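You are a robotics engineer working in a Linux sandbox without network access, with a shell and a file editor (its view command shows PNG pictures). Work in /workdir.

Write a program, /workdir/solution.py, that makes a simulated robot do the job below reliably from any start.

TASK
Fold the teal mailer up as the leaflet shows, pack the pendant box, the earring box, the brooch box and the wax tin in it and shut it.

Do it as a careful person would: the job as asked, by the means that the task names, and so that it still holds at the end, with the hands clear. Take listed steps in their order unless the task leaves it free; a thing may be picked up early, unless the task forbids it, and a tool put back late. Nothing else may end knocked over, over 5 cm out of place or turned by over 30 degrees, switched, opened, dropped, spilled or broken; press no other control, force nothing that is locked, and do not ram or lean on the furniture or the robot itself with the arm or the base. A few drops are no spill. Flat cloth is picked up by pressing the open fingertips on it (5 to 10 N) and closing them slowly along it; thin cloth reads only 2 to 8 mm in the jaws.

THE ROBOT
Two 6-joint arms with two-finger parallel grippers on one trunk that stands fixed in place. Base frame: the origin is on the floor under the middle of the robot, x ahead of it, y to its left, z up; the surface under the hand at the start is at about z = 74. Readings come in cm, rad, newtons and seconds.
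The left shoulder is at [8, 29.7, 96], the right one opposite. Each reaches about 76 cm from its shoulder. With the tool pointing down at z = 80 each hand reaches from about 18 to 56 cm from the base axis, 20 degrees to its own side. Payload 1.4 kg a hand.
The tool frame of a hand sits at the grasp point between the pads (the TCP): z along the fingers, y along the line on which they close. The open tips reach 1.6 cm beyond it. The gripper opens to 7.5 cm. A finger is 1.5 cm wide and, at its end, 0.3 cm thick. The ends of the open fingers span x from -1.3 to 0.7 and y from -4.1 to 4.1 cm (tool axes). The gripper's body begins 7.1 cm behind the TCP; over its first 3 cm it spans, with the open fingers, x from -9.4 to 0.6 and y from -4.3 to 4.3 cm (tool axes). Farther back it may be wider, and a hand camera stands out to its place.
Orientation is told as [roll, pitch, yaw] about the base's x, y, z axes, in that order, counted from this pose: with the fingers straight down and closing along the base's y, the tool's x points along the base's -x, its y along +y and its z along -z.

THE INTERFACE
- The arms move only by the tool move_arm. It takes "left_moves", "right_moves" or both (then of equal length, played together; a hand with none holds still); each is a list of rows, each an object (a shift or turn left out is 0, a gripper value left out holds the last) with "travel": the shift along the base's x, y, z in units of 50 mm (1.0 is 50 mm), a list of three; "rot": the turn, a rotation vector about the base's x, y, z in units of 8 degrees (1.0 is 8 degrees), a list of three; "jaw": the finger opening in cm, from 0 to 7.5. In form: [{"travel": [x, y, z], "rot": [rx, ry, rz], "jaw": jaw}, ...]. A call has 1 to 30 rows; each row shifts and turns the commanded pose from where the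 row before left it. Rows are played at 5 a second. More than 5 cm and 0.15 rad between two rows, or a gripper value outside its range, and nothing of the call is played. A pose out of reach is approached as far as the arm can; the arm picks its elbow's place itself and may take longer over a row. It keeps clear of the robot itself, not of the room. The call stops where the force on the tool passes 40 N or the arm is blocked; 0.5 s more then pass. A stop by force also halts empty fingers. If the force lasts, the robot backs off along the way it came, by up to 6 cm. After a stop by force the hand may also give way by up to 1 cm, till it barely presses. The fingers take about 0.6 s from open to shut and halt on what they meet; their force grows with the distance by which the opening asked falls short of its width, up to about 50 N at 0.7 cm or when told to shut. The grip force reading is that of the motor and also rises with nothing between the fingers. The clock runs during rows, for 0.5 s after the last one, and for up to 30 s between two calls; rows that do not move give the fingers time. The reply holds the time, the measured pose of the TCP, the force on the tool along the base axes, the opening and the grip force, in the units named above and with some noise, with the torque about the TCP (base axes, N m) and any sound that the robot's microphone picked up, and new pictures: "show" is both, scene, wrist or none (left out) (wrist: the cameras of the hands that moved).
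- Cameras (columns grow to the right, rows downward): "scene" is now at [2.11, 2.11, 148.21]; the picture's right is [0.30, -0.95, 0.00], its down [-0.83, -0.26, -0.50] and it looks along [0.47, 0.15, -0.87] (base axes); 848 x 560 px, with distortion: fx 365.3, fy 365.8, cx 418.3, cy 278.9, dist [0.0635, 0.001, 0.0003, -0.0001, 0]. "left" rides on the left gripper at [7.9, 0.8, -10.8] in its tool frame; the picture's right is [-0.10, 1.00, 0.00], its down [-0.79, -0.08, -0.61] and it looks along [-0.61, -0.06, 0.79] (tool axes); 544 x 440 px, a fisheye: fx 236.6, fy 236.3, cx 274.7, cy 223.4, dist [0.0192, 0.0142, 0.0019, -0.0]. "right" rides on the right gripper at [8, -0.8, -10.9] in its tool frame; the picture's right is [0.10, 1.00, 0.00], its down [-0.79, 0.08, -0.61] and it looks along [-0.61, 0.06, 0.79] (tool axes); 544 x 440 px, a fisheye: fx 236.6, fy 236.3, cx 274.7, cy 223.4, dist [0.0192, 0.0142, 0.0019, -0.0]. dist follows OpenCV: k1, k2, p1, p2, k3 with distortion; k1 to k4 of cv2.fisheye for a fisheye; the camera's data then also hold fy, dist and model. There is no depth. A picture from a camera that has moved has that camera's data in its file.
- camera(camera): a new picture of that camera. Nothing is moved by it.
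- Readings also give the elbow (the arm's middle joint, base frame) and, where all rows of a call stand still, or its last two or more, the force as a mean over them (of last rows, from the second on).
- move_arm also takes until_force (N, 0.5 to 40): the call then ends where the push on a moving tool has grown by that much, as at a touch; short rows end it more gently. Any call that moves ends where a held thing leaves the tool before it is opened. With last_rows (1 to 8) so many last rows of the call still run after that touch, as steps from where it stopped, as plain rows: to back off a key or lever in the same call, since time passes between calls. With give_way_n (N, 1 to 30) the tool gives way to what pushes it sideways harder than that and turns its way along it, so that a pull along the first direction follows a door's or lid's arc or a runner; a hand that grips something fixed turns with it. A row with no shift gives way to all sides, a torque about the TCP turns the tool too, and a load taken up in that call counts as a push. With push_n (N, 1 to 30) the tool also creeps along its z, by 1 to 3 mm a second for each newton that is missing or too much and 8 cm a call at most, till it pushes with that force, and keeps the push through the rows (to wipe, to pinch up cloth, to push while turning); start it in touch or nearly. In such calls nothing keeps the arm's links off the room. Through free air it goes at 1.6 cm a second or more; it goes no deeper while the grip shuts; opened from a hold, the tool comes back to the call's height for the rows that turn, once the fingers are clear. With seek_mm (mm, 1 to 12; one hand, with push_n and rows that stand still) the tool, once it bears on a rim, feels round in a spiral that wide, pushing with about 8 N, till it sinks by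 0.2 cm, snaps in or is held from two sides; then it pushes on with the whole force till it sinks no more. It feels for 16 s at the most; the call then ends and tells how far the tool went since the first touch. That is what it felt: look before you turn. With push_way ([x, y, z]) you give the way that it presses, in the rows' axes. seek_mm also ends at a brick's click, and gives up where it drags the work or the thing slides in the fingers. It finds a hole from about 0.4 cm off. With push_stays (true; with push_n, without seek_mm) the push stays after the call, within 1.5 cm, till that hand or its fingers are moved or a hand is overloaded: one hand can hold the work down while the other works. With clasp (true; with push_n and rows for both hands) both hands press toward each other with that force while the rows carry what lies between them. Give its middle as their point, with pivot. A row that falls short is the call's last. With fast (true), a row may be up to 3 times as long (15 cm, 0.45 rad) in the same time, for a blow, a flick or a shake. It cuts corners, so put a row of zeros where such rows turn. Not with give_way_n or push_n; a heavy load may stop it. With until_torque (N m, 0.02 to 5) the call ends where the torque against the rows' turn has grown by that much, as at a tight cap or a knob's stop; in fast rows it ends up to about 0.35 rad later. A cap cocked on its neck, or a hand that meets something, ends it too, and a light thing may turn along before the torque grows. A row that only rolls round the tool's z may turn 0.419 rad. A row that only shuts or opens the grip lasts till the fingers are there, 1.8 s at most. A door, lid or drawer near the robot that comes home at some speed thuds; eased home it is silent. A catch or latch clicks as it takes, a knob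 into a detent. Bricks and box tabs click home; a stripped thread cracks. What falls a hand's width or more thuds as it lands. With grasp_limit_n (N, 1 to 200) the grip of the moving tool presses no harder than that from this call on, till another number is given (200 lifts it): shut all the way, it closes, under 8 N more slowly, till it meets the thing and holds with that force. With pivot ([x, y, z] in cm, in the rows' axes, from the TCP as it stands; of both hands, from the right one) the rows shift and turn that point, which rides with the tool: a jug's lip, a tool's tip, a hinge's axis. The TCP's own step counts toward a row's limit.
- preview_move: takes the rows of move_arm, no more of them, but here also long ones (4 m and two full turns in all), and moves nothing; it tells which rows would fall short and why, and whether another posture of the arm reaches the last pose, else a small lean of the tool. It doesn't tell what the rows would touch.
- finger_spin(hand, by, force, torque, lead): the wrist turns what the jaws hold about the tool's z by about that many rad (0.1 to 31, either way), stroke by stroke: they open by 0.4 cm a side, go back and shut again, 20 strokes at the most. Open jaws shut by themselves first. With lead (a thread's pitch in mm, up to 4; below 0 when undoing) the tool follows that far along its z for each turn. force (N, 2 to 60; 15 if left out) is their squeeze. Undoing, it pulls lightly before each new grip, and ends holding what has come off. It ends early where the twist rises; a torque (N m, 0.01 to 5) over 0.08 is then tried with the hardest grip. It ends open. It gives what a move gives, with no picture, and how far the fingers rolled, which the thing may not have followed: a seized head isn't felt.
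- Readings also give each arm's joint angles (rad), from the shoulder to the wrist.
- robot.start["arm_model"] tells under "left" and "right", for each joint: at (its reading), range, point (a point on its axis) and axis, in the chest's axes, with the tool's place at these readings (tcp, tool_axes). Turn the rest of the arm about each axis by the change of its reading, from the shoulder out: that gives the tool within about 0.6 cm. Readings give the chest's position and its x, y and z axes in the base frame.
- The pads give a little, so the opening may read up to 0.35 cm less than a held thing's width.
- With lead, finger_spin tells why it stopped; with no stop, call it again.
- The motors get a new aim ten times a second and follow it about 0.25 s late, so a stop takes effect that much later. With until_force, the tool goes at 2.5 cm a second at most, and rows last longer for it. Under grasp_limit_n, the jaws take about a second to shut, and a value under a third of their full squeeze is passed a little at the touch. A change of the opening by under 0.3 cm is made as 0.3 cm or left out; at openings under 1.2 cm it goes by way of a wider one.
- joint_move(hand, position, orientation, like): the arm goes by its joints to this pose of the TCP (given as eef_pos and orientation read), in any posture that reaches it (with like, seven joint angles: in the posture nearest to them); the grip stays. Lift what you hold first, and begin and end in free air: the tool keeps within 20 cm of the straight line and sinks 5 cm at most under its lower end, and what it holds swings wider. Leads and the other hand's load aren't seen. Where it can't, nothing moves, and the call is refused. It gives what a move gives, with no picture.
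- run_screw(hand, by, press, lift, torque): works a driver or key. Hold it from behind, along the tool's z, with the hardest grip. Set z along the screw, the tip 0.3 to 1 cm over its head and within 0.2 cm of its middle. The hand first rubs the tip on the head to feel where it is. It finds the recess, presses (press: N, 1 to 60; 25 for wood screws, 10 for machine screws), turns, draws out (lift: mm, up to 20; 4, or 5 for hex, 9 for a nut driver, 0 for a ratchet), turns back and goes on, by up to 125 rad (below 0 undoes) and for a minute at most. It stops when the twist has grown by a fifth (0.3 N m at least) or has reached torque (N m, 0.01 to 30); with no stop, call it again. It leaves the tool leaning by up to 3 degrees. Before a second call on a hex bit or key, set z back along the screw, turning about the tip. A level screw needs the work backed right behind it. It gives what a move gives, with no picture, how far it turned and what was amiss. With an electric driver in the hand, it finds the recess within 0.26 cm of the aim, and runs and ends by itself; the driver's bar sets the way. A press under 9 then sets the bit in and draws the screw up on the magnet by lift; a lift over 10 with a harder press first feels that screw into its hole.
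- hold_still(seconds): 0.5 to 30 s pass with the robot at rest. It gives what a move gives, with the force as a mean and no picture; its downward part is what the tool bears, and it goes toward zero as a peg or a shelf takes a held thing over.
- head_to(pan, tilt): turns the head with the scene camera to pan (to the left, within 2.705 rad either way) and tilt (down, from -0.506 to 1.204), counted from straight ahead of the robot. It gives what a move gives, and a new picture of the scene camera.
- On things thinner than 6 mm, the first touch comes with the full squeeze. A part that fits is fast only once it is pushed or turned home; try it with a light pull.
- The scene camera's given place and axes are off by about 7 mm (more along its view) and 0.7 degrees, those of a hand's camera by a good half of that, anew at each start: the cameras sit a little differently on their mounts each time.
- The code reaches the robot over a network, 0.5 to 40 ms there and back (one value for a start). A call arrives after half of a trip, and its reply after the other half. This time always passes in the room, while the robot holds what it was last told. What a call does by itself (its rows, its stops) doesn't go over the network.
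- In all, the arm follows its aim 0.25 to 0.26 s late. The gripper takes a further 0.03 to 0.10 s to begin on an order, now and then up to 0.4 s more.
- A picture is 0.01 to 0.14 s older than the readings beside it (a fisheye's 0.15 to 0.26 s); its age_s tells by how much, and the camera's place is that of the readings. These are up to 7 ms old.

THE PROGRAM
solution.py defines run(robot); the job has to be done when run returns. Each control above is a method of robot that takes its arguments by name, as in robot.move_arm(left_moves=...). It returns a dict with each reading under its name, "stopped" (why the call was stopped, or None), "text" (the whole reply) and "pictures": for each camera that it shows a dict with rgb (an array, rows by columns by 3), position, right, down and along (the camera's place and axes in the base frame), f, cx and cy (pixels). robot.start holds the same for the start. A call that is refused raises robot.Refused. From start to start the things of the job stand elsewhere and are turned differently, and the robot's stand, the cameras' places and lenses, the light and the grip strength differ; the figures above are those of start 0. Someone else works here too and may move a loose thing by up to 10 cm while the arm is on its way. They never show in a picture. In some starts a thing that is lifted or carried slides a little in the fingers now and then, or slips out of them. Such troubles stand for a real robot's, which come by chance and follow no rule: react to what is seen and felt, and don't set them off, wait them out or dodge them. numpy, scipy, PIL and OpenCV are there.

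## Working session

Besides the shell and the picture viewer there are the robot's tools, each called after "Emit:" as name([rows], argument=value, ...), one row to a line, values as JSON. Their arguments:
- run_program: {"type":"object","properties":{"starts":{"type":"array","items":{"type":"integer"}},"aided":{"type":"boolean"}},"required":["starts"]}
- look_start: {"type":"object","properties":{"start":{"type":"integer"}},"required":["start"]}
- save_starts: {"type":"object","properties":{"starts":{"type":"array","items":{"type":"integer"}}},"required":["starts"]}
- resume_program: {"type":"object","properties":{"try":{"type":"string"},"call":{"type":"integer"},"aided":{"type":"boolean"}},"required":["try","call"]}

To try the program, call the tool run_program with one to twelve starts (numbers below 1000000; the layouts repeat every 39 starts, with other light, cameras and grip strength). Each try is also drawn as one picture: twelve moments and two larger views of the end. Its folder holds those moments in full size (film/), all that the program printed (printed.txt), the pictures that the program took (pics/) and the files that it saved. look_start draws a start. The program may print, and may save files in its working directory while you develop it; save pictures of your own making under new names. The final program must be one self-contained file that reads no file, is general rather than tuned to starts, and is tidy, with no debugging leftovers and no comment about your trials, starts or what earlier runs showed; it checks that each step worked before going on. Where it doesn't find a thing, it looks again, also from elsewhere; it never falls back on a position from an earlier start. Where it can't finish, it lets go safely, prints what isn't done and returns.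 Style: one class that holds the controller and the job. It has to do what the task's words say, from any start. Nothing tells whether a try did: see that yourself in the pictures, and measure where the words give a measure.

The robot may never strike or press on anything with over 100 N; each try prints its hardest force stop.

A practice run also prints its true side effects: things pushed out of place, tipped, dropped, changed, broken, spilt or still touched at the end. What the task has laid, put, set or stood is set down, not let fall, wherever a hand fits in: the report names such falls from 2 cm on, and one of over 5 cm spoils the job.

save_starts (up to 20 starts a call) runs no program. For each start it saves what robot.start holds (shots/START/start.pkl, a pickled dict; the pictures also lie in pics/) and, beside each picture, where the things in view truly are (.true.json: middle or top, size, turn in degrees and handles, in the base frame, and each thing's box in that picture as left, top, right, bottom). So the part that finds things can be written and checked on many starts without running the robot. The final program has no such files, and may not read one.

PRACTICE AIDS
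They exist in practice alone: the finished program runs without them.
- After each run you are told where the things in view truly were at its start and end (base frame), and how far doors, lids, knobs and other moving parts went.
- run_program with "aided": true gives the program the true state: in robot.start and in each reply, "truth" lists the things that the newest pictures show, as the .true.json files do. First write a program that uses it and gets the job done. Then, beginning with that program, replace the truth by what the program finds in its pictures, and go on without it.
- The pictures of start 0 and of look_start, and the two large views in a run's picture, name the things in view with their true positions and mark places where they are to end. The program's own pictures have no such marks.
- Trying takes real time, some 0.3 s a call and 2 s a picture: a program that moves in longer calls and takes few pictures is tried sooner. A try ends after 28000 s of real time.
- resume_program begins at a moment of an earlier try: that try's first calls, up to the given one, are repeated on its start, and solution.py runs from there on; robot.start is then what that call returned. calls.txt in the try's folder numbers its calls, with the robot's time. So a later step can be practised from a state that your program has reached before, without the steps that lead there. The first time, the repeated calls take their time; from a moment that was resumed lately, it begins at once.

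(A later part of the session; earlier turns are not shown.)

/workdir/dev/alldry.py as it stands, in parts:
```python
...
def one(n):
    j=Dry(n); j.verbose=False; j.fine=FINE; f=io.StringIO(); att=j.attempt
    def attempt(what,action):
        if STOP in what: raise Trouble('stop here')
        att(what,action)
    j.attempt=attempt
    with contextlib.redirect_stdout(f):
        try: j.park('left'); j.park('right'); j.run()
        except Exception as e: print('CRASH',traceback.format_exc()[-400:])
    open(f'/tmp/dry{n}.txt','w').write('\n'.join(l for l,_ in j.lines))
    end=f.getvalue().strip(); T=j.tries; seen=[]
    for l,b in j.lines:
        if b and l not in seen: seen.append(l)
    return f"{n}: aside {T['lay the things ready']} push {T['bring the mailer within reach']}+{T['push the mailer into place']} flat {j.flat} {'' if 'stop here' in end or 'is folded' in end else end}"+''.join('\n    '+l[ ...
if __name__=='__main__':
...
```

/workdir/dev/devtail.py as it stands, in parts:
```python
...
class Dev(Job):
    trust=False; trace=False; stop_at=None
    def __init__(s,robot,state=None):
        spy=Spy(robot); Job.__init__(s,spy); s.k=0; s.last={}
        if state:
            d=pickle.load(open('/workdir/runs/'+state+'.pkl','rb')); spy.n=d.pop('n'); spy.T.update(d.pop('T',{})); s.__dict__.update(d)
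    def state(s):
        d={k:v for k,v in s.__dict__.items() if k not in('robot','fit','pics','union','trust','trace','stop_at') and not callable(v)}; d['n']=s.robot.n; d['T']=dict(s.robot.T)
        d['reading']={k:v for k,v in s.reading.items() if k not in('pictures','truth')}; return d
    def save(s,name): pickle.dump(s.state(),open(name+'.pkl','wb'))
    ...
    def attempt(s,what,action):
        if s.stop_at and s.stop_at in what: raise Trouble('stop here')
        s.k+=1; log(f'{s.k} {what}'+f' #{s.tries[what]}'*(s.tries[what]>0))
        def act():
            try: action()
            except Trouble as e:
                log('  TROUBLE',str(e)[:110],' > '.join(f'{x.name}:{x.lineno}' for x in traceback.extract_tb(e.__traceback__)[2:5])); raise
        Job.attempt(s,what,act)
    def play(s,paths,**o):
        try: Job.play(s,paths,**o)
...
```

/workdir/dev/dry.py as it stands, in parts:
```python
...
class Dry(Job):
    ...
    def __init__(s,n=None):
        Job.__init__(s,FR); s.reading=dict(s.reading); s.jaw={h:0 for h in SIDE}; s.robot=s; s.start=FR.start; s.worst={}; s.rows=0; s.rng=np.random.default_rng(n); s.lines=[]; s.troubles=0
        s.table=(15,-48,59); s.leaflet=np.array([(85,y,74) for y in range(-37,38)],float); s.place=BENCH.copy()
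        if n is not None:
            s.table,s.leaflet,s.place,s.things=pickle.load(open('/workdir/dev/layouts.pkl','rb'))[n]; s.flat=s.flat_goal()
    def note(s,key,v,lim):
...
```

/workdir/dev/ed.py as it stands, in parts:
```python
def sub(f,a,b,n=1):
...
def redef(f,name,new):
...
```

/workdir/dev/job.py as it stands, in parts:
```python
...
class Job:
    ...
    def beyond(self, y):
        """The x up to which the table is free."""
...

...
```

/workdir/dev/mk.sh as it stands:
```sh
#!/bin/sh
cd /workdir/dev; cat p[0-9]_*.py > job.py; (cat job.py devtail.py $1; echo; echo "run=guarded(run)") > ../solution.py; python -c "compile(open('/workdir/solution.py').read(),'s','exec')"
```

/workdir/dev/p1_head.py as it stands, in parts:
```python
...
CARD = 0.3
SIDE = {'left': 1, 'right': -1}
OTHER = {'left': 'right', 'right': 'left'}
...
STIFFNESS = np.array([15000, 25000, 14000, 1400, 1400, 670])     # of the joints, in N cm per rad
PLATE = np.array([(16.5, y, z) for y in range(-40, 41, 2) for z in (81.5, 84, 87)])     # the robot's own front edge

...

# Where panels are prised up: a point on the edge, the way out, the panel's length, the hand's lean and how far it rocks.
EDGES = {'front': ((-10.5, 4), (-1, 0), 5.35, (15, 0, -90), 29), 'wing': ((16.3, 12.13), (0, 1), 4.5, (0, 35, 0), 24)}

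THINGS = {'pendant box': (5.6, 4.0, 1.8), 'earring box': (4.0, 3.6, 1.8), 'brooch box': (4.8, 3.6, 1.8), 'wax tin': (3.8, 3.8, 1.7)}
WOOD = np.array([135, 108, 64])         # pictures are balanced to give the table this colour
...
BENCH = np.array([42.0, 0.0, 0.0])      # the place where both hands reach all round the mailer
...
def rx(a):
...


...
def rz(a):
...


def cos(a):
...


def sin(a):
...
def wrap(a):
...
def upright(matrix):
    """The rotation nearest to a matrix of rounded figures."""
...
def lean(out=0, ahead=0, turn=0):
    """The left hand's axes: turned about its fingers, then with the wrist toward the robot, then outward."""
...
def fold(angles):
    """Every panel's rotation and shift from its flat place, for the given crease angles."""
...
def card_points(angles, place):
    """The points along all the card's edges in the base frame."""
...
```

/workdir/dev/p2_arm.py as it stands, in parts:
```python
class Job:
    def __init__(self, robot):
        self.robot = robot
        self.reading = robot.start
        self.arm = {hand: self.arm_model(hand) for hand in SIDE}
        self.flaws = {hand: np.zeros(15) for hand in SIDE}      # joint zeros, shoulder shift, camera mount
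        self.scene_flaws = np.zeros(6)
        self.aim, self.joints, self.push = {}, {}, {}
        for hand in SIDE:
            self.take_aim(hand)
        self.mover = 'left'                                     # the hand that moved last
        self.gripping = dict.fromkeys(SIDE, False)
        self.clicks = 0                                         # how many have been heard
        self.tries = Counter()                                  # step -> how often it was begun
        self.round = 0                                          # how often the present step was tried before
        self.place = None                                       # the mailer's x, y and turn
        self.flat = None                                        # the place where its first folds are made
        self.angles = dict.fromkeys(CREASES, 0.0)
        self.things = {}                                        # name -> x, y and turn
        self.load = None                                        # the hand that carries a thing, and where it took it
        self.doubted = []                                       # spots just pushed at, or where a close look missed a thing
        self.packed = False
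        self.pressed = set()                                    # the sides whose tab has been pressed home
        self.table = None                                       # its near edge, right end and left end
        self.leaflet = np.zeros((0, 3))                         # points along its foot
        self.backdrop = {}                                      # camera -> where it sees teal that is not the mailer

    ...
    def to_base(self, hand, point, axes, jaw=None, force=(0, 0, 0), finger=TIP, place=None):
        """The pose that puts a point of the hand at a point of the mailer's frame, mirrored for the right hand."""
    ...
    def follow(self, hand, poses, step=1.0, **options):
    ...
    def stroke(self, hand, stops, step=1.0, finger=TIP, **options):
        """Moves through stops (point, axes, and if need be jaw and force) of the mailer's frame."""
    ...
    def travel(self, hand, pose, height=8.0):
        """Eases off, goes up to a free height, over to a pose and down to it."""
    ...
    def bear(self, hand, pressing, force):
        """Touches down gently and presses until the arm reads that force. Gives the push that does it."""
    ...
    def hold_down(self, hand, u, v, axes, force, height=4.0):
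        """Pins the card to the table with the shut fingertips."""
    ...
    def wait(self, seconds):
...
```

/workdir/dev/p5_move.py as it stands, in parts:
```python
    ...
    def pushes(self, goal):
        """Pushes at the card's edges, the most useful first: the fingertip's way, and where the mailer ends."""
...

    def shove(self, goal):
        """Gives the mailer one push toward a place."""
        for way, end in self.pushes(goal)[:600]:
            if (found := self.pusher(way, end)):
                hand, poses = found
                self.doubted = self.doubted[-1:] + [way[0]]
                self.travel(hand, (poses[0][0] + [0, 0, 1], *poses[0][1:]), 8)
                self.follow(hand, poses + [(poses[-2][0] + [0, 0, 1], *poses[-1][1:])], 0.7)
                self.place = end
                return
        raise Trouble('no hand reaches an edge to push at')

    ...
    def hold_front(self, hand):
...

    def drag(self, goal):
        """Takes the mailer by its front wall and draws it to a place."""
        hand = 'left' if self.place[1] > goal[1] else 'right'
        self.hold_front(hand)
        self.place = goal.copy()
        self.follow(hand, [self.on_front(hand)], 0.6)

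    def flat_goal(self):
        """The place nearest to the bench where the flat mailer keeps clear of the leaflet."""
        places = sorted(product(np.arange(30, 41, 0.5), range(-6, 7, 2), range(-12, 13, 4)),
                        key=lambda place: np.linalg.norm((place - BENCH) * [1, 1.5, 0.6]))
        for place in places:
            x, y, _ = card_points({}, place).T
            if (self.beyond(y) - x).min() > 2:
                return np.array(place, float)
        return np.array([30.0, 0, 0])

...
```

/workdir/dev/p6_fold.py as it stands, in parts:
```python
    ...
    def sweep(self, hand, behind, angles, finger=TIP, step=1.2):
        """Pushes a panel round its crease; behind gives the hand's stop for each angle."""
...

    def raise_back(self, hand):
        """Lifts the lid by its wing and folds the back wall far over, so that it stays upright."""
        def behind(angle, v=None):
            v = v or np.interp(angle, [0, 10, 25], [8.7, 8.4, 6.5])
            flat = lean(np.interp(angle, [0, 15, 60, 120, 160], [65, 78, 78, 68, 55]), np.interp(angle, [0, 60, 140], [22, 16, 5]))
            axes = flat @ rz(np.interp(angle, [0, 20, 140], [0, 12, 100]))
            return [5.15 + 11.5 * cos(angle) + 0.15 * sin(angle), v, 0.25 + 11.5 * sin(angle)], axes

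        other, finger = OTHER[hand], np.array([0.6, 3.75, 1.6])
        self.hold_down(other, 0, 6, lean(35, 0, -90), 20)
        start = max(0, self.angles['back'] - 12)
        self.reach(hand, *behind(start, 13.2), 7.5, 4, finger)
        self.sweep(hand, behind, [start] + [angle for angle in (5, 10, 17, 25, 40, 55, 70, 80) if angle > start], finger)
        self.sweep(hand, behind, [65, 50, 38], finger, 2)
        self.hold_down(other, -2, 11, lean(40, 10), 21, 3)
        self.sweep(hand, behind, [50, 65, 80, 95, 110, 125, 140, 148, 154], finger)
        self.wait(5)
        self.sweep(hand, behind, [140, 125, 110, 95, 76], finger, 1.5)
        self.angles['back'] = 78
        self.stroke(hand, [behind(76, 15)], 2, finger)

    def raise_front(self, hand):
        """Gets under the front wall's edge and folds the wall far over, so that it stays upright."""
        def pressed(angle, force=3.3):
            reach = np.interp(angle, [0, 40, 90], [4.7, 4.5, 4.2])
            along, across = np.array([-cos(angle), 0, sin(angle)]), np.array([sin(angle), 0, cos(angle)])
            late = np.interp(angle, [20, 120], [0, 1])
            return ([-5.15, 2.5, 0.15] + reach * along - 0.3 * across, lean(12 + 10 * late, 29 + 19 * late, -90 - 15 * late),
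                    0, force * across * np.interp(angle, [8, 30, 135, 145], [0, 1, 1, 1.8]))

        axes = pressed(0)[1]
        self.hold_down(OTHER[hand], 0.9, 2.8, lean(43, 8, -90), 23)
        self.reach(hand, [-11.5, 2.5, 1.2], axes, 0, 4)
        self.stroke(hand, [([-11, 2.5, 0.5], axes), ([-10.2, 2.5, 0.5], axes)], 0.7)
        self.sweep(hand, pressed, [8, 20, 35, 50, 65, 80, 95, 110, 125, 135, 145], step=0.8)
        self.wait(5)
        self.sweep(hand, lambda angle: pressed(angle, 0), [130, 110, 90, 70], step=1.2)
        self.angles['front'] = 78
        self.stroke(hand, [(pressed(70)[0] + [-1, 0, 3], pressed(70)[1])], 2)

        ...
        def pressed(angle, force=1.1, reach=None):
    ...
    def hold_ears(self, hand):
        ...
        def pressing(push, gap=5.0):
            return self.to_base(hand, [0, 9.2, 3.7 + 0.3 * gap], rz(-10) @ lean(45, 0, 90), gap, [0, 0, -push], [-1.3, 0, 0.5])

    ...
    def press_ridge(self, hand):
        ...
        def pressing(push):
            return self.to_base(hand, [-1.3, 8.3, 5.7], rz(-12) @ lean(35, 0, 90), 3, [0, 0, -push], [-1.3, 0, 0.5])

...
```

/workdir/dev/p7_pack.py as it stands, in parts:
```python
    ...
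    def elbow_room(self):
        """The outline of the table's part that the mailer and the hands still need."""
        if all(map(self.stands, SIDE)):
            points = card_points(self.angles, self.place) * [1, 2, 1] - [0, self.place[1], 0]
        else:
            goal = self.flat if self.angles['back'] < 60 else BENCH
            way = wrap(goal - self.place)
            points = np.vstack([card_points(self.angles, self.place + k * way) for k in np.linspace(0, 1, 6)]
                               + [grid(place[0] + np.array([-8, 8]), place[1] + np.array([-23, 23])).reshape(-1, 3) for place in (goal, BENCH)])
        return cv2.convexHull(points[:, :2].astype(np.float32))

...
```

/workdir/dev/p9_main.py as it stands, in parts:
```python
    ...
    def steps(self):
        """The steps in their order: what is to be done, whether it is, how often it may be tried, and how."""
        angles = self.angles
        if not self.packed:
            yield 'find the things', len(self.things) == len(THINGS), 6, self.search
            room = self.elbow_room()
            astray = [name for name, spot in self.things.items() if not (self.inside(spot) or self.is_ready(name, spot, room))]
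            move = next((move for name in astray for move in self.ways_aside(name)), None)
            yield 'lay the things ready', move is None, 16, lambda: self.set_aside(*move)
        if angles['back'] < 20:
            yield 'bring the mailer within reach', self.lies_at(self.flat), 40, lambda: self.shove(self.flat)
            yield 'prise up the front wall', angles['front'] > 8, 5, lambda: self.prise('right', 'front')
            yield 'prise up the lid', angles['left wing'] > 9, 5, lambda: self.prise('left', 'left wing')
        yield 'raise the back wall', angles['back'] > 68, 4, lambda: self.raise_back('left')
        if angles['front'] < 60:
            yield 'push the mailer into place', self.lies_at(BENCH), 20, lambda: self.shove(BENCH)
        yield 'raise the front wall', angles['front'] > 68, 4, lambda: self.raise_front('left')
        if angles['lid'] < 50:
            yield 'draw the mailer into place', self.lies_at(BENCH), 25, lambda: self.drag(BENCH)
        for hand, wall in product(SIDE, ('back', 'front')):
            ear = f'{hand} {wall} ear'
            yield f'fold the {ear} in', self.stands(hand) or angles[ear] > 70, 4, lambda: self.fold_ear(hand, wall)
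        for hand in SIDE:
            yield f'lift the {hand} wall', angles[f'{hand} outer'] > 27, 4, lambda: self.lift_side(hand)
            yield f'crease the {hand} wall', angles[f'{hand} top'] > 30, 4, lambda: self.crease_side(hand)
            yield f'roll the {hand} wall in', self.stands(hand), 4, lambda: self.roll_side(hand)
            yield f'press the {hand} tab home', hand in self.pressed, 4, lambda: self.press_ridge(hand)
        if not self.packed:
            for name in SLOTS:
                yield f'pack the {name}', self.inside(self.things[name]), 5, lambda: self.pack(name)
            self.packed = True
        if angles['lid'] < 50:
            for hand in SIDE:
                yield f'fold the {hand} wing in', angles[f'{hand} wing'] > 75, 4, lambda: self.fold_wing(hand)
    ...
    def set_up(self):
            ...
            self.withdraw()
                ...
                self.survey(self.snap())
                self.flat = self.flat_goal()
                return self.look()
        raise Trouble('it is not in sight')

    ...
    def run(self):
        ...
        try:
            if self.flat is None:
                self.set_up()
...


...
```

```bash
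cd /workdir/dev; python - <<'E'
from ed import *
redef('p6_fold.py','prise','''
    def prise(self, hand):
        """Bends a wing of the flat lid up, so that a finger fits under it.

        One fingertip stands on the lid and the other on the table beyond the wing. The jaws nip the
        wing's edge and go on closing, while the hand rocks over the standing finger.
        """
        def rock(angle, gap, reach, jaw, height=CARD - 0.05, down=0, inward=0):
            return self.to_base(hand, [16.3, 12.13 - reach, height], rx(angle) @ lean(0, 35), jaw,
                                [0, -inward, -down], [0.7, -gap / 2, 1.6])

        def standing(push):
            return rock(start, 6.8, 6.3, 6.8, down=push)

        start, wing = -5.5, 4.5
        self.travel(hand, rock(start, 6.8, 6.3, 6.8, 1.6), 4)
        push = self.bear(hand, standing, 22)
        axis = rz(self.place[2])[:, 0] * SIDE[hand]
        while start < 1.5 and axis @ self.reading[f'{hand}_wrist_torque'] > 0.3:        # all the load is on the outer finger
            start, push = start + 1, push + 1.5 + (22 - self.reading[f'{hand}_force'][2]) / 2
            self.follow(hand, [standing(push)])
        start += (0, -1.5, 1)[self.round % 3]
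        self.follow(hand, [rock(start, 6.1, 6.2, wing - 0.3, down=push + 1, inward=4)], 0.5, grasp_limit_n=7.5)
        gap, poses = max(wing + 0.5, self.reading[f'{hand}_finger_gap'] - 0.6), []
        for angle in np.linspace(start + 2.5, 24, 4):
            reach = wing + gap * cos(angle) - np.sqrt(wing**2 - (gap * sin(angle))**2)
            poses.append(rock(angle, gap, reach, None, down=push + 1, inward=4))
        self.follow(hand, poses, 0.45)
        self.wait(0.5)
        self.angles[f'{hand} wing'] = 14 if self.reading[f'{hand}_finger_gap'] > wing else 5
        self.follow(hand, [rock(24, gap, reach, gap + 1.2, 0.6), rock(12, gap, reach, gap + 1.2, 2.5)], grasp_limit_n=200)
''')
s=open('p1_head.py').read(); a=s.index('# Where panels are prised'); b=s.index('THINGS = {'); open('p1_head.py','w').write(s[:a]+s[b:])
redef('p6_fold.py','raise_back','''
    def raise_back(self, hand, start, far, rest):
        """Gets behind the lid, under its raised wing at first, and folds the back wall over that far, to stay at rest."""
        def behind(angle, v=None):
            v = v or np.interp(angle, [0, 10, 25], [8.7, 8.4, 6.5])
            flat = lean(np.interp(angle, [0, 15, 60, 120, 160], [65, 78, 78, 68, 55]), np.interp(angle, [0, 60, 140], [22, 16, 5]))
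            axes = flat @ rz(np.interp(angle, [0, 20, 140], [0, 12, 100]))
            return [5.15 + 11.5 * cos(angle) + 0.15 * sin(angle), v, 0.25 + 11.5 * sin(angle)], axes

        finger = np.array([0.6, 3.75, 1.6])
        if far < 90:
            self.hold_down(OTHER[hand], 0, 6, lean(35, 0, -90), 20)
        else:
            self.hold_down(OTHER[hand], -2, 11, lean(40, 10), 21)
        self.reach(hand, *behind(start, 13.2), 7.5, 4, finger)
        way = [angle for angle in (5, 10, 17, 25, 40, 55, 70, 80, 95, 110, 125, 140, 148) if start < angle < far]
        self.sweep(hand, behind, [start, *way, far], finger)
        self.wait(5)
        self.sweep(hand, behind, np.linspace(far, rest - 8, 6), finger, 1.5)
        self.angles['back'] = rest
        self.stroke(hand, [behind(rest - 8, 15)], 2, finger)
''')
sub('p6_fold.py','''        """Gets under the front wall's edge and folds the wall far over, so that it stays upright."""
''','''        """Gets under the front wall while the other hand tips the mailer back, and folds it far over, so that it stays upright."""
        def tipping(angle):
            angle = self.angles['back'] - angle
            return [5.15 + 14.5 * cos(angle) - 0.4 * sin(angle), 4.5, 0.15 + 14.5 * sin(angle)], lean(30, 15, -90)

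''')
sub('p6_fold.py','''        axes = pressed(0)[1]
        self.hold_down(OTHER[hand], 0.9, 2.8, lean(43, 8, -90), 23)
        self.reach(hand, [-11.5, 2.5, 1.2], axes, 0, 4)
        self.stroke(hand, [([-11, 2.5, 0.5], axes), ([-10.2, 2.5, 0.5], axes)], 0.7)
        self.sweep(hand, pressed, [8, 20, 35, 50, 65, 80, 95, 110, 125, 135, 145], step=0.8)
''','''        other, axes, flat = OTHER[hand], pressed(0)[1], self.angles['front'] < 20
        self.reach(hand, [-12, 2.5, 1.2], axes, 0, 4)
        if flat:
            self.reach(other, *tipping(-14), 0, 12)
            self.sweep(other, tipping, [-5, 4, 13], step=0.6)
        self.stroke(hand, [([-11, 2.5, 0.6], axes), ([-9.9, 2.5, 0.6], axes)], 0.7)
        if flat:
            self.sweep(other, tipping, [4, -5, -14], step=0.6)
        self.hold_down(other, 0.9, 2.8, lean(43, 8, -90), 23)
        self.sweep(hand, pressed, [20, 35, 50, 65, 80, 95, 110, 125, 135, 145], step=0.8)
''')
redef('p5_move.py','flat_goal','''
    def stage(self):
        """The lid's angle at this stage, and how near to the robot the mailer may lie for its next fold."""
        back = self.angles['back']
        return (0, 29) if back < 30 else (38, 34) if back < 68 else (75, 40.5)

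    def goal(self):
        """The place nearest to the bench where the mailer keeps clear of the leaflet."""
        back, nearest = self.stage()
        places = product(np.arange(nearest + 1.5, 42.1 if back else 41.1, 0.5), (-1, 0, 1), (-3, 0, 3))
        for place in sorted(places, key=lambda place: np.linalg.norm((place - BENCH) * [1, 1.5, 0.6])):
            x, y, _ = card_points({'back': back}, place).T
            if (self.beyond(y) - x).min() > 2:
                return np.array(place, float)
        return np.array([nearest + 1.5, 0, 0])
''')
redef('p5_move.py','lies_at','''
    def lies_well(self):
        x, y, turn = self.place
        return self.stage()[1] < x < BENCH[0] + 1.5 and abs(y) < 2.5 and abs(wrap(turn)) < 6
''')
sub('p5_move.py','''    def shove(self, goal):
        """Gives the mailer one push toward a place."""
        for way, end in self.pushes(goal)[:600]:''','''    def shove(self):
        """Gives the mailer one push toward its place."""
        for way, end in self.pushes(self.goal())[:600]:''')
sub('p5_move.py','''    def drag(self, goal):
        """Takes the mailer by its front wall and draws it to a place."""
        hand = 'left' if self.place[1] > goal[1] else 'right'
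        self.hold_front(hand)
        self.place = goal.copy()
''','''    def drag(self):
        """Takes the mailer by its front wall and draws it onto the bench."""
        hand = 'left' if self.place[1] > 0 else 'right'
        self.hold_front(hand)
        self.place = BENCH.copy()
''')
sub('p7_pack.py',"goal = self.flat if self.angles['back'] < 60 else BENCH","goal = self.goal()")
s=open('p9_main.py').read(); a=s.index("        if angles['back'] < 20:"); b=s.index("        for hand, wall in product")
s=s[:a]+'''        if angles['front'] < 60:
            yield 'push the mailer into place', self.lies_well(), 60, self.shove
        if angles['back'] < 12:
            prised = angles['left wing'] > 8 and self.tries['prise up a wing'] > self.tries['lift the lid']
            yield 'prise up a wing', prised, 8, lambda: self.prise('left')
        start = max(0, angles['back'] - 14)
        yield 'lift the lid', angles['back'] > 30, 5, lambda: self.raise_back('left', start, 86, 44)
        yield 'raise the back wall', angles['back'] > 68, 4, lambda: self.raise_back('left', start, 154, 78)
        yield 'raise the front wall', angles['front'] > 68, 5, lambda: self.raise_front('left')
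        if angles['lid'] < 50:
            yield 'draw the mailer into place', self.lies_well(), 25, self.drag
'''+s[b:]
s=s.replace("                self.flat = self.flat_goal()\n","").replace("if self.flat is None:","if self.table is None:")
open('p9_main.py','w').write(s)
sub('p2_arm.py',"        self.flat = None                                        # the place where its first folds are made\n","")
sub('dry.py',"; s.flat=s.flat_goal()",""); sub('alldry.py',"push {T['bring the mailer within reach']}+{T['push the mailer into place']} flat {j.flat}","push {T['push the mailer into place']}")
E
./mk.sh e1.py; python dry.py 10 1 | cut -c1-220 | grep -v 'lay the' | head -32; python alldry.py 0 'back ear' | awk '/^[0-9]+: aside [0-9]+ push [0-9]+ *$/{printf "%s%s/%s ", $1,$3,$5; next}{print}'
```

```text
push the mailer into place [ 28.1   1.  -82.1] l cam/plate 0.0@shove:925;
push the mailer into place [ 30.6   3.3 -52.4]
push the mailer into place [ 25.7   4.7 -20.2]
push the mailer into place [28.6  4.8 -3.7]
push the mailer into place [29.5 -0.4  0.6]
prise up a wing 
lift the lid 
push the mailer into place [ 32.2  -0.5 -13.4]
push the mailer into place [34.9 -1.   1.8]
raise the back wall 
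push the mailer into place [41.7  0.7  1.2]
raise the front wall 
fold the left back ear in  l cam/obst 1.3@fold_ear:1068;
fold the left front ear in 
fold the right back ear in  r cam/obst 1.1@fold_ear:1068;
fold the right front ear in 
lift the left wall 
crease the left wall 
roll the left wall in  r body/right wing 0.4@let_go:531;
press the left tab home  l body/left wing 0.1@bear:517;
lift the right wall 
crease the right wall 
roll the right wall in 
press the right tab home 
pack the wax tin l wax  [ 46.  33. 164.] g[-164.   43.    1.] -> [ 44.   4. 165.] 
pack the brooch box r broo [ 48. -31.  90.] g[-90.  43.   1.] -> [44. -2. 91.] 
pack the pendant box l pend [  54.   29. -126.] g[90. 27.  0.] -> [ 40.   3. -89.] 
pack the earring box r earr [ 38. -31.  90.] g[-90.  27.   0.] -> [40. -3. 91.]  r fing/obst 0.5@set_down:1280;
fold the left wing in 
fold the right wing in 
bend the tuck flap 
shut the lid 
0:2/4 1:3/1 2:4/2 3:4/1 4:3/1 5:3/1 6:4/3 7:4/3 8:3/5 9:4/6 10:2/8 11:4/2 12:2/2 13:4/3 14:3/2 15:4/3 16:4/2 17:3/6 18:4/2 19:3/2 20:2/2 21:3/1 22:4/3 23:3/4 24:3/2 25:4/4 26:4/1 27:4/2 28:3/6 29:3/4 30:4/2 31:2/1 32:4/4 33:3/1 34:3/23 35:4/3 36:4/3 37:4/1 38:2/4 
```

```bash
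cd /workdir/dev; python - <<'E'
from ed import *
sub('p6_fold.py','rz(-10) @ lean(45, 0, 90)','rz(-3) @ lean(45, 0, 90)')
sub('p6_fold.py','[-1.3, 8.3, 5.7], rz(-12) @ lean(35, 0, 90)','[-1.6, 8.3, 5.7], rz(-5) @ lean(35, 0, 90)')
sub('p1_head.py',"PLATE = np.array([(16.5, y, z) for y in range(-40, 41, 2) for z in (81.5, 84, 87)])     # the robot's own front edge","PLATE = np.array(list(product((10.5, 13.5, 16.5), range(-40, 41, 2), (78, 81.5, 84, 87))))      # the robot's own front")
redef('p5_move.py','lies_well','''
    def lies_well(self):
        x, y, turn = self.place
        slack = 1.5 if self.angles['front'] > 60 else 2.4
        return self.stage()[1] < x < BENCH[0] + 1.5 and abs(y) < slack and abs(wrap(turn)) < 2.6 * slack
''')
sub('devtail.py',"        Job.attempt(s,what,act)\n","        s.trace=2*any(k in what for k in s.traced); Job.attempt(s,what,act)\n")
sub('devtail.py',"trace=False; stop_at=None","trace=False; stop_at=None; traced=()"); sub('devtail.py',"'trust','trace',","'trust','trace','traced',")
E
cat > e1.py <<'E'
def run(robot):
    j=Dev(robot); j.trust=2; j.traced=('prise','raise the front','lift the left','lift the right'); j.run()
E
./mk.sh e1.py; python dry.py 10 1 | cut -c1-220 | grep ';' | head
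```

```text
lay the things ready r broo [ 49. -13. 111.] g[270  20   0] -> [ 48. -31.  90.]  r body/obst 1.1@pick:1274;  r fing/obst 0.2@pick:1269;
push the mailer into place [ 25.4  12.7 -29.4] r spare*10 0.3@park:539;
raise the back wall  l fing/obst 0.1@raise_ba:1017;  l body/obst 0.2@raise_ba:1019;
fold the right back ear in  r cam/obst 1.2@fold_ear:1069;
fold the right front ear in  r cam/obst 1.5@fold_ear:1068;
pack the earring box r earr [ 38. -31.  90.] g[-90.  27.   0.] -> [40. -4. 90.]  r fing/obst 0.5@set_down:1281;
```

Emit:
run_program(starts=[10,34,1], aided=true)

```text
start 10: the program ran to its end; ended at 875 s after 517 calls; force stops 0; side effects: none; picture: runs/065_start10/film.png
truly, at the start (base frame, cm): teal mailer middle [33.6, 9.9, 74.1], turned 158.0 degrees; pendant box middle [53.7, 29.0, 74.9], turned -126.0 degrees; teal mailer inside top [33.4, 9.5, 74.3], turned 158.0 degrees; earring box middle [46.3, -23.8, 74.9], turned 99.0 degrees; brooch box middle [48.8, -12.9, 74.9], turned 111.0 degrees; wax tin middle [44.8, 27.1, 74.8], turned 160.0 degrees; teal mailer right front ear middle [26.5, 21.0, 74.1], turned to -0.0 degrees (shut 90.0, open 0.0); teal mailer front wall middle [36.5, 17.1, 74.1], turned to 0.0 degrees (shut 90.0, open 0.0); teal mailer right outer wall middle [22.9, 14.2, 74.1], turned to -0.0 degrees (shut 90.0, open 0.0); teal mailer tuck flap middle [25.1, -11.2, 74.1], turned to -0.0 degrees (shut 90.0, open 0.0); teal mailer lid middle [27.8, -4.4, 74.1], turned to -0.0 degrees (shut 90.0, open 0.0); teal mailer right wall top middle [20.1, 15.3, 74.1], turned to -0.0 degrees (shut 90.0, open 0.0); teal mailer right inner wall middle [17.4, 16.4, 74.1], turned to -0.0 degrees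 (shut 90.0, open 0.0); teal mailer left lid wing middle [36.7, -8.1, 74.1], turned to 0.0 degrees (shut 90.0, open 0.0); teal mailer right lid wing middle [18.9, -0.9, 74.1], turned to 0.0 degrees (shut 90.0, open 0.0); teal mailer right back ear middle [20.8, 6.8, 74.1], turned to 0.0 degrees (shut 90.0, open 0.0)
truly, at the end (base frame, cm): teal mailer middle [42.3, -1.0, 74.1], turned -97.0 degrees; pendant box middle [53.7, 29.0, 74.9], turned -126.0 degrees; teal mailer inside top [42.7, -1.0, 74.3], turned -97.0 degrees; earring box middle [38.7, -31.1, 74.9], turned 89.0 degrees; brooch box middle [48.7, -31.2, 74.9], turned 89.0 degrees; wax tin middle [45.2, 34.1, 74.8], turned 161.0 degrees; teal mailer right inner wall middle [40.1, -18.2, 74.2], turned to 0.1 degrees (shut 90.0, open 0.0); teal mailer right wall top middle [40.5, -15.4, 74.2], turned to 0.4 degrees (shut 90.0, open 0.0); teal mailer left inner wall middle [44.4, 16.3, 74.2], turned to 0.0 degrees (shut 90.0, open 0.0); teal mailer right front ear middle [33.4, -10.7, 74.2], turned to 1.3 degrees (shut 90.0, open 0.0); teal mailer left front ear middle [36.0, 10.6, 74.2], turned to 0.1 degrees (shut 90.0, open 0.0); teal mailer right outer wall middle [40.9, -12.4, 74.2], turned to 0.2 degrees (shut 90.0, open 0.0); teal mailer right lid wing middle [49.4, -11.5, 84.0], turned to 0.1 degrees (shut 90.0, open 0.0); teal mailer left wall top middle [44.1, 13.4, 74.2], turned to 0.0 degrees (shut 90.0, open 0.0); teal mailer right back ear middle [46.9, -12.4, 76.5], turned to -1.2 degrees (shut 90.0, open 0.0); teal mailer left outer wall middle [43.7, 10.4, 74.2], turned to 0.0 degrees (shut 90.0, open 0.0)
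truly, parts that move: teal mailer right front ear turns from 90 (shut) to 0 (open) degrees: -0 at the start, -0 to 1.4 on the way, 1.3 at the end; teal mailer front wall turns from 90 (shut) to 0 (open) degrees: 0 at the start, 0 to 0.8 on the way, 0.8 at the end; teal mailer right outer wall turns from 90 (shut) to 0 (open) degrees: -0 at the start, -0 to 0.2 on the way, 0.2 at the end; teal mailer tuck flap turns from 90 (shut) to 0 (open) degrees: -0 at the start, -2.7 to 0.3 on the way, -1.2 at the end; teal mailer lid turns from 90 (shut) to 0 (open) degrees: -0 at the start, -0 to 15.3 on the way, 2.6 at the end; teal mailer right wall top turns from 90 (shut) to 0 (open) degrees: -0 at the start, -0.1 to 0.4 on the way, 0.4 at the end; teal mailer right inner wall turns from 90 (shut) to 0 (open) degrees: -0 at the start, -0.1 to 0.1 on the way, 0.1 at the end; teal mailer left lid wing turns from 90 (shut) to 0 (open) degrees: 0 at the start, 0 to 33.6 on the way, 14.9 at the end
While trying to lay the things ready: the wax tin is not where it was.
Not done: draw the mailer into place, and all that follows it (25 tries have failed).

start 34: the program ran to its end; ended at 725 s after 408 calls; force stops 0; side effects: none; picture: runs/065_start34/film.png
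truly, at the start (base frame, cm): teal mailer middle [51.0, -19.0, 74.1], turned 46.0 degrees; pendant box middle [58.0, 4.2, 74.9], turned -121.0 degrees; teal mailer inside top [50.7, -18.7, 74.3], turned 46.0 degrees; earring box middle [69.3, -38.7, 74.9], turned 33.0 degrees; brooch box middle [73.9, -16.8, 74.9], turned 121.0 degrees; wax tin middle [45.9, 11.7, 74.8], turned 162.0 degrees; teal mailer left back ear middle [38.0, -21.4, 74.1], turned to 0.0 degrees (shut 90.0, open 0.0); teal mailer left lid wing middle [33.2, -15.1, 74.1], turned to 0.0 degrees (shut 90.0, open 0.0); teal mailer left wall top middle [40.9, -29.4, 74.1], turned to -0.0 degrees (shut 90.0, open 0.0); teal mailer left inner wall middle [38.9, -31.5, 74.1], turned to 0.0 degrees (shut 90.0, open 0.0); teal mailer left outer wall middle [43.0, -27.2, 74.1], turned to -0.0 degrees (shut 90.0, open 0.0); teal mailer back wall middle [45.4, -13.5, 74.1], turned to -0.0 degrees (shut 90.0, open 0.0); teal mailer lid middle [39.9, -8.2, 74.1], turned to -0.0 degrees (shut 90.0, open 0.0); teal mailer tuck flap middle [34.6, -3.2, 74.1], turned to -0.0 degrees (shut 90.0, open 0.0); teal mailer left front ear middle [49.1, -32.0, 74.1], turned to -0.0 degrees (shut 90.0, open 0.0); teal mailer front wall middle [56.6, -24.4, 74.1], turned to 0.0 degrees (shut 90.0, open 0.0)
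truly, at the end (base frame, cm): teal mailer middle [40.9, -0.1, 74.1], turned -88.0 degrees; pendant box middle [38.1, 30.9, 74.9], turned -91.0 degrees; teal mailer inside top [41.3, -0.1, 74.3], turned -88.0 degrees; earring box middle [38.1, -40.5, 74.9], turned -90.0 degrees; brooch box middle [73.9, -16.8, 74.9], turned 121.0 degrees; wax tin middle [48.0, 31.0, 74.8], turned -173.0 degrees; teal mailer right inner wall middle [41.5, -17.5, 74.2], turned to -0.0 degrees (shut 90.0, open 0.0); teal mailer left inner wall middle [40.3, 17.3, 74.2], turned to -0.0 degrees (shut 90.0, open 0.0); teal mailer right front ear middle [33.6, -11.1, 74.2], turned to 1.1 degrees (shut 90.0, open 0.0); teal mailer right wall top middle [41.4, -14.6, 74.2], turned to -0.0 degrees (shut 90.0, open 0.0); teal mailer left wall top middle [40.4, 14.4, 74.2], turned to -0.0 degrees (shut 90.0, open 0.0); teal mailer left front ear middle [32.9, 10.3, 74.2], turned to 0.0 degrees (shut 90.0, open 0.0); teal mailer right outer wall middle [41.3, -11.6, 74.2], turned to 0.2 degrees (shut 90.0, open 0.0); teal mailer left lid wing middle [47.9, 9.6, 84.3], turned to 17.0 degrees (shut 90.0, open 0.0); teal mailer left outer wall middle [40.5, 11.4, 74.2], turned to 0.0 degrees (shut 90.0, open 0.0); teal mailer right lid wing middle [49.0, -9.5, 84.2], turned to 0.0 degrees (shut 90.0, open 0.0)
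truly, parts that move: teal mailer left back ear turns from 90 (shut) to 0 (open) degrees: 0 at the start, -1.2 to 136.3 on the way, 78.9 at the end; teal mailer left lid wing turns from 90 (shut) to 0 (open) degrees: 0 at the start, 0 to 37.8 on the way, 17 at the end; teal mailer left wall top turns from 90 (shut) to 0 (open) degrees: -0 at the start, -0 to -0 on the way, -0 at the end; teal mailer left inner wall turns from 90 (shut) to 0 (open) degrees: 0 at the start, 0 to 0 on the way, -0 at the end; teal mailer left outer wall turns from 90 (shut) to 0 (open) degrees: -0 at the start, -0.1 to 0.1 on the way, 0 at the end; teal mailer back wall turns from 90 (shut) to 0 (open) degrees: -0 at the start, -0.1 to 80.5 on the way, 74.7 at the end; teal mailer lid turns from 90 (shut) to 0 (open) degrees: -0 at the start, -0 to 14 on the way, 0.5 at the end; teal mailer tuck flap turns from 90 (shut) to 0 (open) degrees: -0 at the start, -1.9 to 0.3 on the way, -1.2 at the end
While trying to lay the things ready: the earring box is not where it was.
Not done: fold the left front ear in, and all that follows it (4 tries have failed).

start 1: the program ran to its end; ended at 469 s after 264 calls; force stops 0; side effects: none; picture: runs/065_start1/film.png
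truly, at the start (base frame, cm): teal mailer middle [37.6, 3.3, 74.1], turned -102.0 degrees; pendant box middle [67.6, 23.7, 74.9], turned -159.0 degrees; teal mailer inside top [38.0, 3.2, 74.3], turned -102.0 degrees; earring box middle [47.9, -14.1, 74.9], turned -72.0 degrees; brooch box middle [60.6, -19.2, 74.9], turned 78.0 degrees; wax tin middle [53.5, 31.0, 74.8], turned -30.0 degrees; teal mailer right wall top middle [34.6, -10.9, 74.1], turned to -0.0 degrees (shut 90.0, open 0.0); teal mailer right inner wall middle [34.0, -13.7, 74.1], turned to -0.0 degrees (shut 90.0, open 0.0); teal mailer right outer wall middle [35.2, -8.0, 74.1], turned to -0.0 degrees (shut 90.0, open 0.0); teal mailer right front ear middle [27.9, -5.6, 74.1], turned to -0.0 degrees (shut 90.0, open 0.0); teal mailer right back ear middle [42.9, -8.8, 74.1], turned to 0.0 degrees (shut 90.0, open 0.0); teal mailer front wall middle [30.0, 4.9, 74.1], turned to 0.0 degrees (shut 90.0, open 0.0); teal mailer back wall middle [45.3, 1.6, 74.1], turned to -0.0 degrees (shut 90.0, open 0.0); teal mailer right lid wing middle [50.8, -9.4, 74.1], turned to 0.0 degrees (shut 90.0, open 0.0); teal mailer lid middle [52.7, 0.0, 74.1], turned to -0.0 degrees (shut 90.0, open 0.0); teal mailer left front ear middle [32.4, 15.4, 74.1], turned to -0.0 degrees (shut 90.0, open 0.0)
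truly, at the end (base frame, cm): teal mailer middle [41.8, -0.6, 74.1], turned -92.0 degrees; pendant box middle [38.3, 30.7, 74.9], turned 88.0 degrees; teal mailer inside top [42.2, -0.6, 74.3], turned -92.0 degrees; earring box middle [37.0, -31.3, 74.9], turned -91.0 degrees; brooch box middle [47.2, -31.5, 74.9], turned 89.0 degrees; wax tin middle [53.5, 31.0, 74.8], turned -30.0 degrees; teal mailer right inner wall middle [41.2, -18.0, 74.2], turned to -0.0 degrees (shut 90.0, open 0.0); teal mailer left inner wall middle [42.4, 16.8, 74.2], turned to -0.0 degrees (shut 90.0, open 0.0); teal mailer right wall top middle [41.3, -15.1, 74.2], turned to 0.4 degrees (shut 90.0, open 0.0); teal mailer left front ear middle [34.5, 10.4, 74.2], turned to 0.1 degrees (shut 90.0, open 0.0); teal mailer right front ear middle [33.8, -11.0, 74.2], turned to 1.1 degrees (shut 90.0, open 0.0); teal mailer left wall top middle [42.3, 13.9, 74.2], turned to -0.0 degrees (shut 90.0, open 0.0); teal mailer right outer wall middle [41.4, -12.1, 74.2], turned to 0.1 degrees (shut 90.0, open 0.0); teal mailer left outer wall middle [42.2, 10.9, 74.2], turned to 0.0 degrees (shut 90.0, open 0.0); teal mailer right lid wing middle [49.4, -10.5, 84.1], turned to 0.0 degrees (shut 90.0, open 0.0); teal mailer left lid wing middle [49.5, 8.7, 84.3], turned to 16.4 degrees (shut 90.0, open 0.0)
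truly, parts that move: teal mailer right wall top turns from 90 (shut) to 0 (open) degrees: -0 at the start, -0 to 0.4 on the way, 0.4 at the end; teal mailer right inner wall turns from 90 (shut) to 0 (open) degrees: -0 at the start, -0 to -0 on the way, -0 at the end; teal mailer right outer wall turns from 90 (shut) to 0 (open) degrees: -0 at the start, -0 to 0.2 on the way, 0.1 at the end; teal mailer right front ear turns from 90 (shut) to 0 (open) degrees: -0 at the start, -0 to 1.4 on the way, 1.1 at the end; teal mailer right back ear turns from 90 (shut) to 0 (open) degrees: 0 at the start, -7.5 to 0 on the way, -1 at the end; teal mailer front wall turns from 90 (shut) to 0 (open) degrees: 0 at the start, -0.1 to 1.2 on the way, 1 at the end; teal mailer back wall turns from 90 (shut) to 0 (open) degrees: -0 at the start, -0.1 to 80.2 on the way, 74.4 at the end; teal mailer right lid wing turns from 90 (shut) to 0 (open) degrees: 0 at the start, 0 to 0.1 on the way, 0 at the end
Not done: fold the left front ear in, and all that follows it (4 tries have failed).
```

```bash
cd /workdir; tar czf bak/dev_065.tgz dev/*.py dev/*.sh; wc -l dev/p[0-9]_*.py dev/devtail.py; ls runs/065_start1 | head -80; grep -n "" runs/065_start1/log.txt | cut -c1-220 | sed -n 1,140p
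```

```text
  293 dev/p1_head.py
  250 dev/p2_arm.py
  178 dev/p3_cal.py
  122 dev/p4_see.py
  122 dev/p5_move.py
  225 dev/p6_fold.py
  127 dev/p7_pack.py
   59 dev/p8_shut.py
   96 dev/p9_main.py
  120 dev/devtail.py
 1592 total
calls.txt
film
film.png
log.txt
pick01.pkl
pick02.pkl
pick03.pkl
pics
printed.txt
rec00.pkl
rec01.pkl
rec02.pkl
rec03.pkl
rec04.pkl
rec05.pkl
rec06.pkl
rec07.pkl
rec08.pkl
rec09.pkl
rec10.pkl
rec11.pkl
rec12.pkl
rec13.pkl
rec14.pkl
s00.pkl
s01.pkl
s02.pkl
s03.pkl
s04.pkl
s05.pkl
s06.pkl
s07.pkl
s08.pkl
s09.pkl
s10.pkl
s11.pkl
s12.pkl
s13.pkl
s14.pkl
solution.py
1:   [54] t66 P[ 38.4   3.7 -11.2] err [0. 0. 0.] | 
2:1 lay the things ready
3:  wrist pendant box was [  68.4   24.1 -158. ] got [68.2 24.8 22.2] true [  68.4   24.1 -158. ]
4:   [69] t92 P[ 38.4   3.7 -11.2] err [0. 0. 0.] | 
5:2 lay the things ready #1
6:  wrist earring box was [ 48.7 -13.7 -71. ] got [ 48.7 -13.7 109. ] true [ 48.7 -13.7 -71. ]
7:   [83] t112 P[ 38.4   3.7 -11.2] err [0. 0. 0.] | 
8:3 lay the things ready #2
9:  wrist brooch box was [ 61.4 -18.8  79. ] got [ 61.3 -18.6  78.9] true [ 61.4 -18.8  79. ]
10:   [97] t133 P[ 38.4   3.7 -11.2] err [0. 0. 0.] | 
11:4 push the mailer into place
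12:   [104] t145 P[38.6 -0.5 -1.2] err [ 0.1 -0.1  0.9] | 
13:5 prise up a wing
14:    [106] travel l [16.7  9.2  1.6] g6.8/0 F[-0. -0.  1.]  37.8 -0.9 -2.0
15:    [108] bear l [16.5  9.4  0.2] g6.8/0 F[-3. -2. 17.] 
16:    [110] bear l [16.3  9.5 -0.1] g6.8/0 F[-3. -4. 21.] 
17:    [112] prise l [16.2  9.6 -0.2] g6.8/0 F[-6. -4. 24.] 
18:    [114] prise l [16.1  9.5 -0.3] g6.7/0 F[-3. -1. 23.] 
19:    [116] prise l [16.   8.9 -0.2] g6.5/5 F[-4.  5. 26.] 
20:    [118] prise l [16.2  8.4  1.3] g5.6/8 F[-1.  3. 20.] Lwing=37.9
21:    [121] prise l [16.7  9.   3.3] g7.1/0 F[ 2. -2.  0.] Lwing=14.6
22:    [123] travel l [-11.3  34.3  19.4] g0.0/40 F[2. 0. 0.] 
23:   [127] t164 P[38.7 -0.6 -0.8] err [-0.1  0.1 -0.4] | Lwing=14?
24:6 lift the lid
25:   [141] t201 P[38.7 -0.6 -1. ] err [0.  0.  0.2] | back=44?
26:7 raise the back wall
27:   [156] t239 P[38.6 -0.5 -0.8] err [ 0.1 -0.1 -0.2] | back=78? Lwing=17
28:8 push the mailer into place #1
29:   [163] t251 P[41.9 -0.2 -0.5] err [ 0.1  0.4 -0.5] | 
30:9 raise the front wall
31:    [165] travel l [-11.9   2.4   1.2] g0.0/44 F[ 0. -1.  1.] back=77.3 41.1 -0.6 -2.0
32:    [167] travel r [ 4.3  4.6 14.6] g0.0/41 F[-1.  1. -1.] Lwing=16.6
33:    [169] raise_fro r [11.   4.6 13.2] g0.0/41 F[-3. -1. -0.] back=70.8
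34:    [171] raise_fro l [-9.9  2.5  0.6] g0.0/44 F[-1.  2.  1.]  41.6 -0.7 -2.0
35:    [173] raise_fro r [ 4.3  4.6 14.6] g0.0/41 F[2. 0. 1.] 
36:    [175] travel r [1.1 2.6 1.5] g0.0/41 F[-0. -0.  1.] 
37:    [177] bear r [1.  2.8 0.3] g0.0/41 F[0. 0. 8.] 
38:    [179] bear r [ 0.5  3.  -0.2] g0.0/41 F[-1. -0. 20.] 
39:    [181] raise_fro l [-2.1  3.   2. ] g0.0/44 F[-0.  0.  2.] 
40:    [184] raise_fro l [-6.7  2.5  4.1] g0.0/44 F[ 0. -2. -2.] 
41:    [186] raise_fro l [-7.8  2.4  6.9] g0.0/44 F[ 1. -0. -1.] 
42:    [188] travel l [-14.3  34.   19.3] g0.0/44 F[ 0.  1. -1.] 
43:    [190] travel r [-13.6  34.   19.5] g0.0/41 F[ 1. -0. -0.] 
44:   [194] t294 P[42.5 -0.3 -0.8] err [-0.6  0.1  0.3] | front=78?
45:10 fold the left back ear in
46:   [208] t330 P[42.6 -0.3 -1. ] err [-0.1  0.   0.2] | LbackE=80?
47:11 fold the left front ear in
48:   [222] t366 P[42.6 -0.3 -1. ] err [0. 0. 0.] | 
49:12 fold the left front ear in #1
50:   [236] t400 P[42.6 -0.2 -1. ] err [ 0.  -0.1 -0. ] | 
51:13 fold the left front ear in #2
52:   [250] t435 P[42.6 -0.2 -1. ] err [ 0.  0. -0.] | 
53:14 fold the left front ear in #3
54:   [264] t469 P[42.6 -0.2 -1. ] err [0. 0. 0.] | 
```

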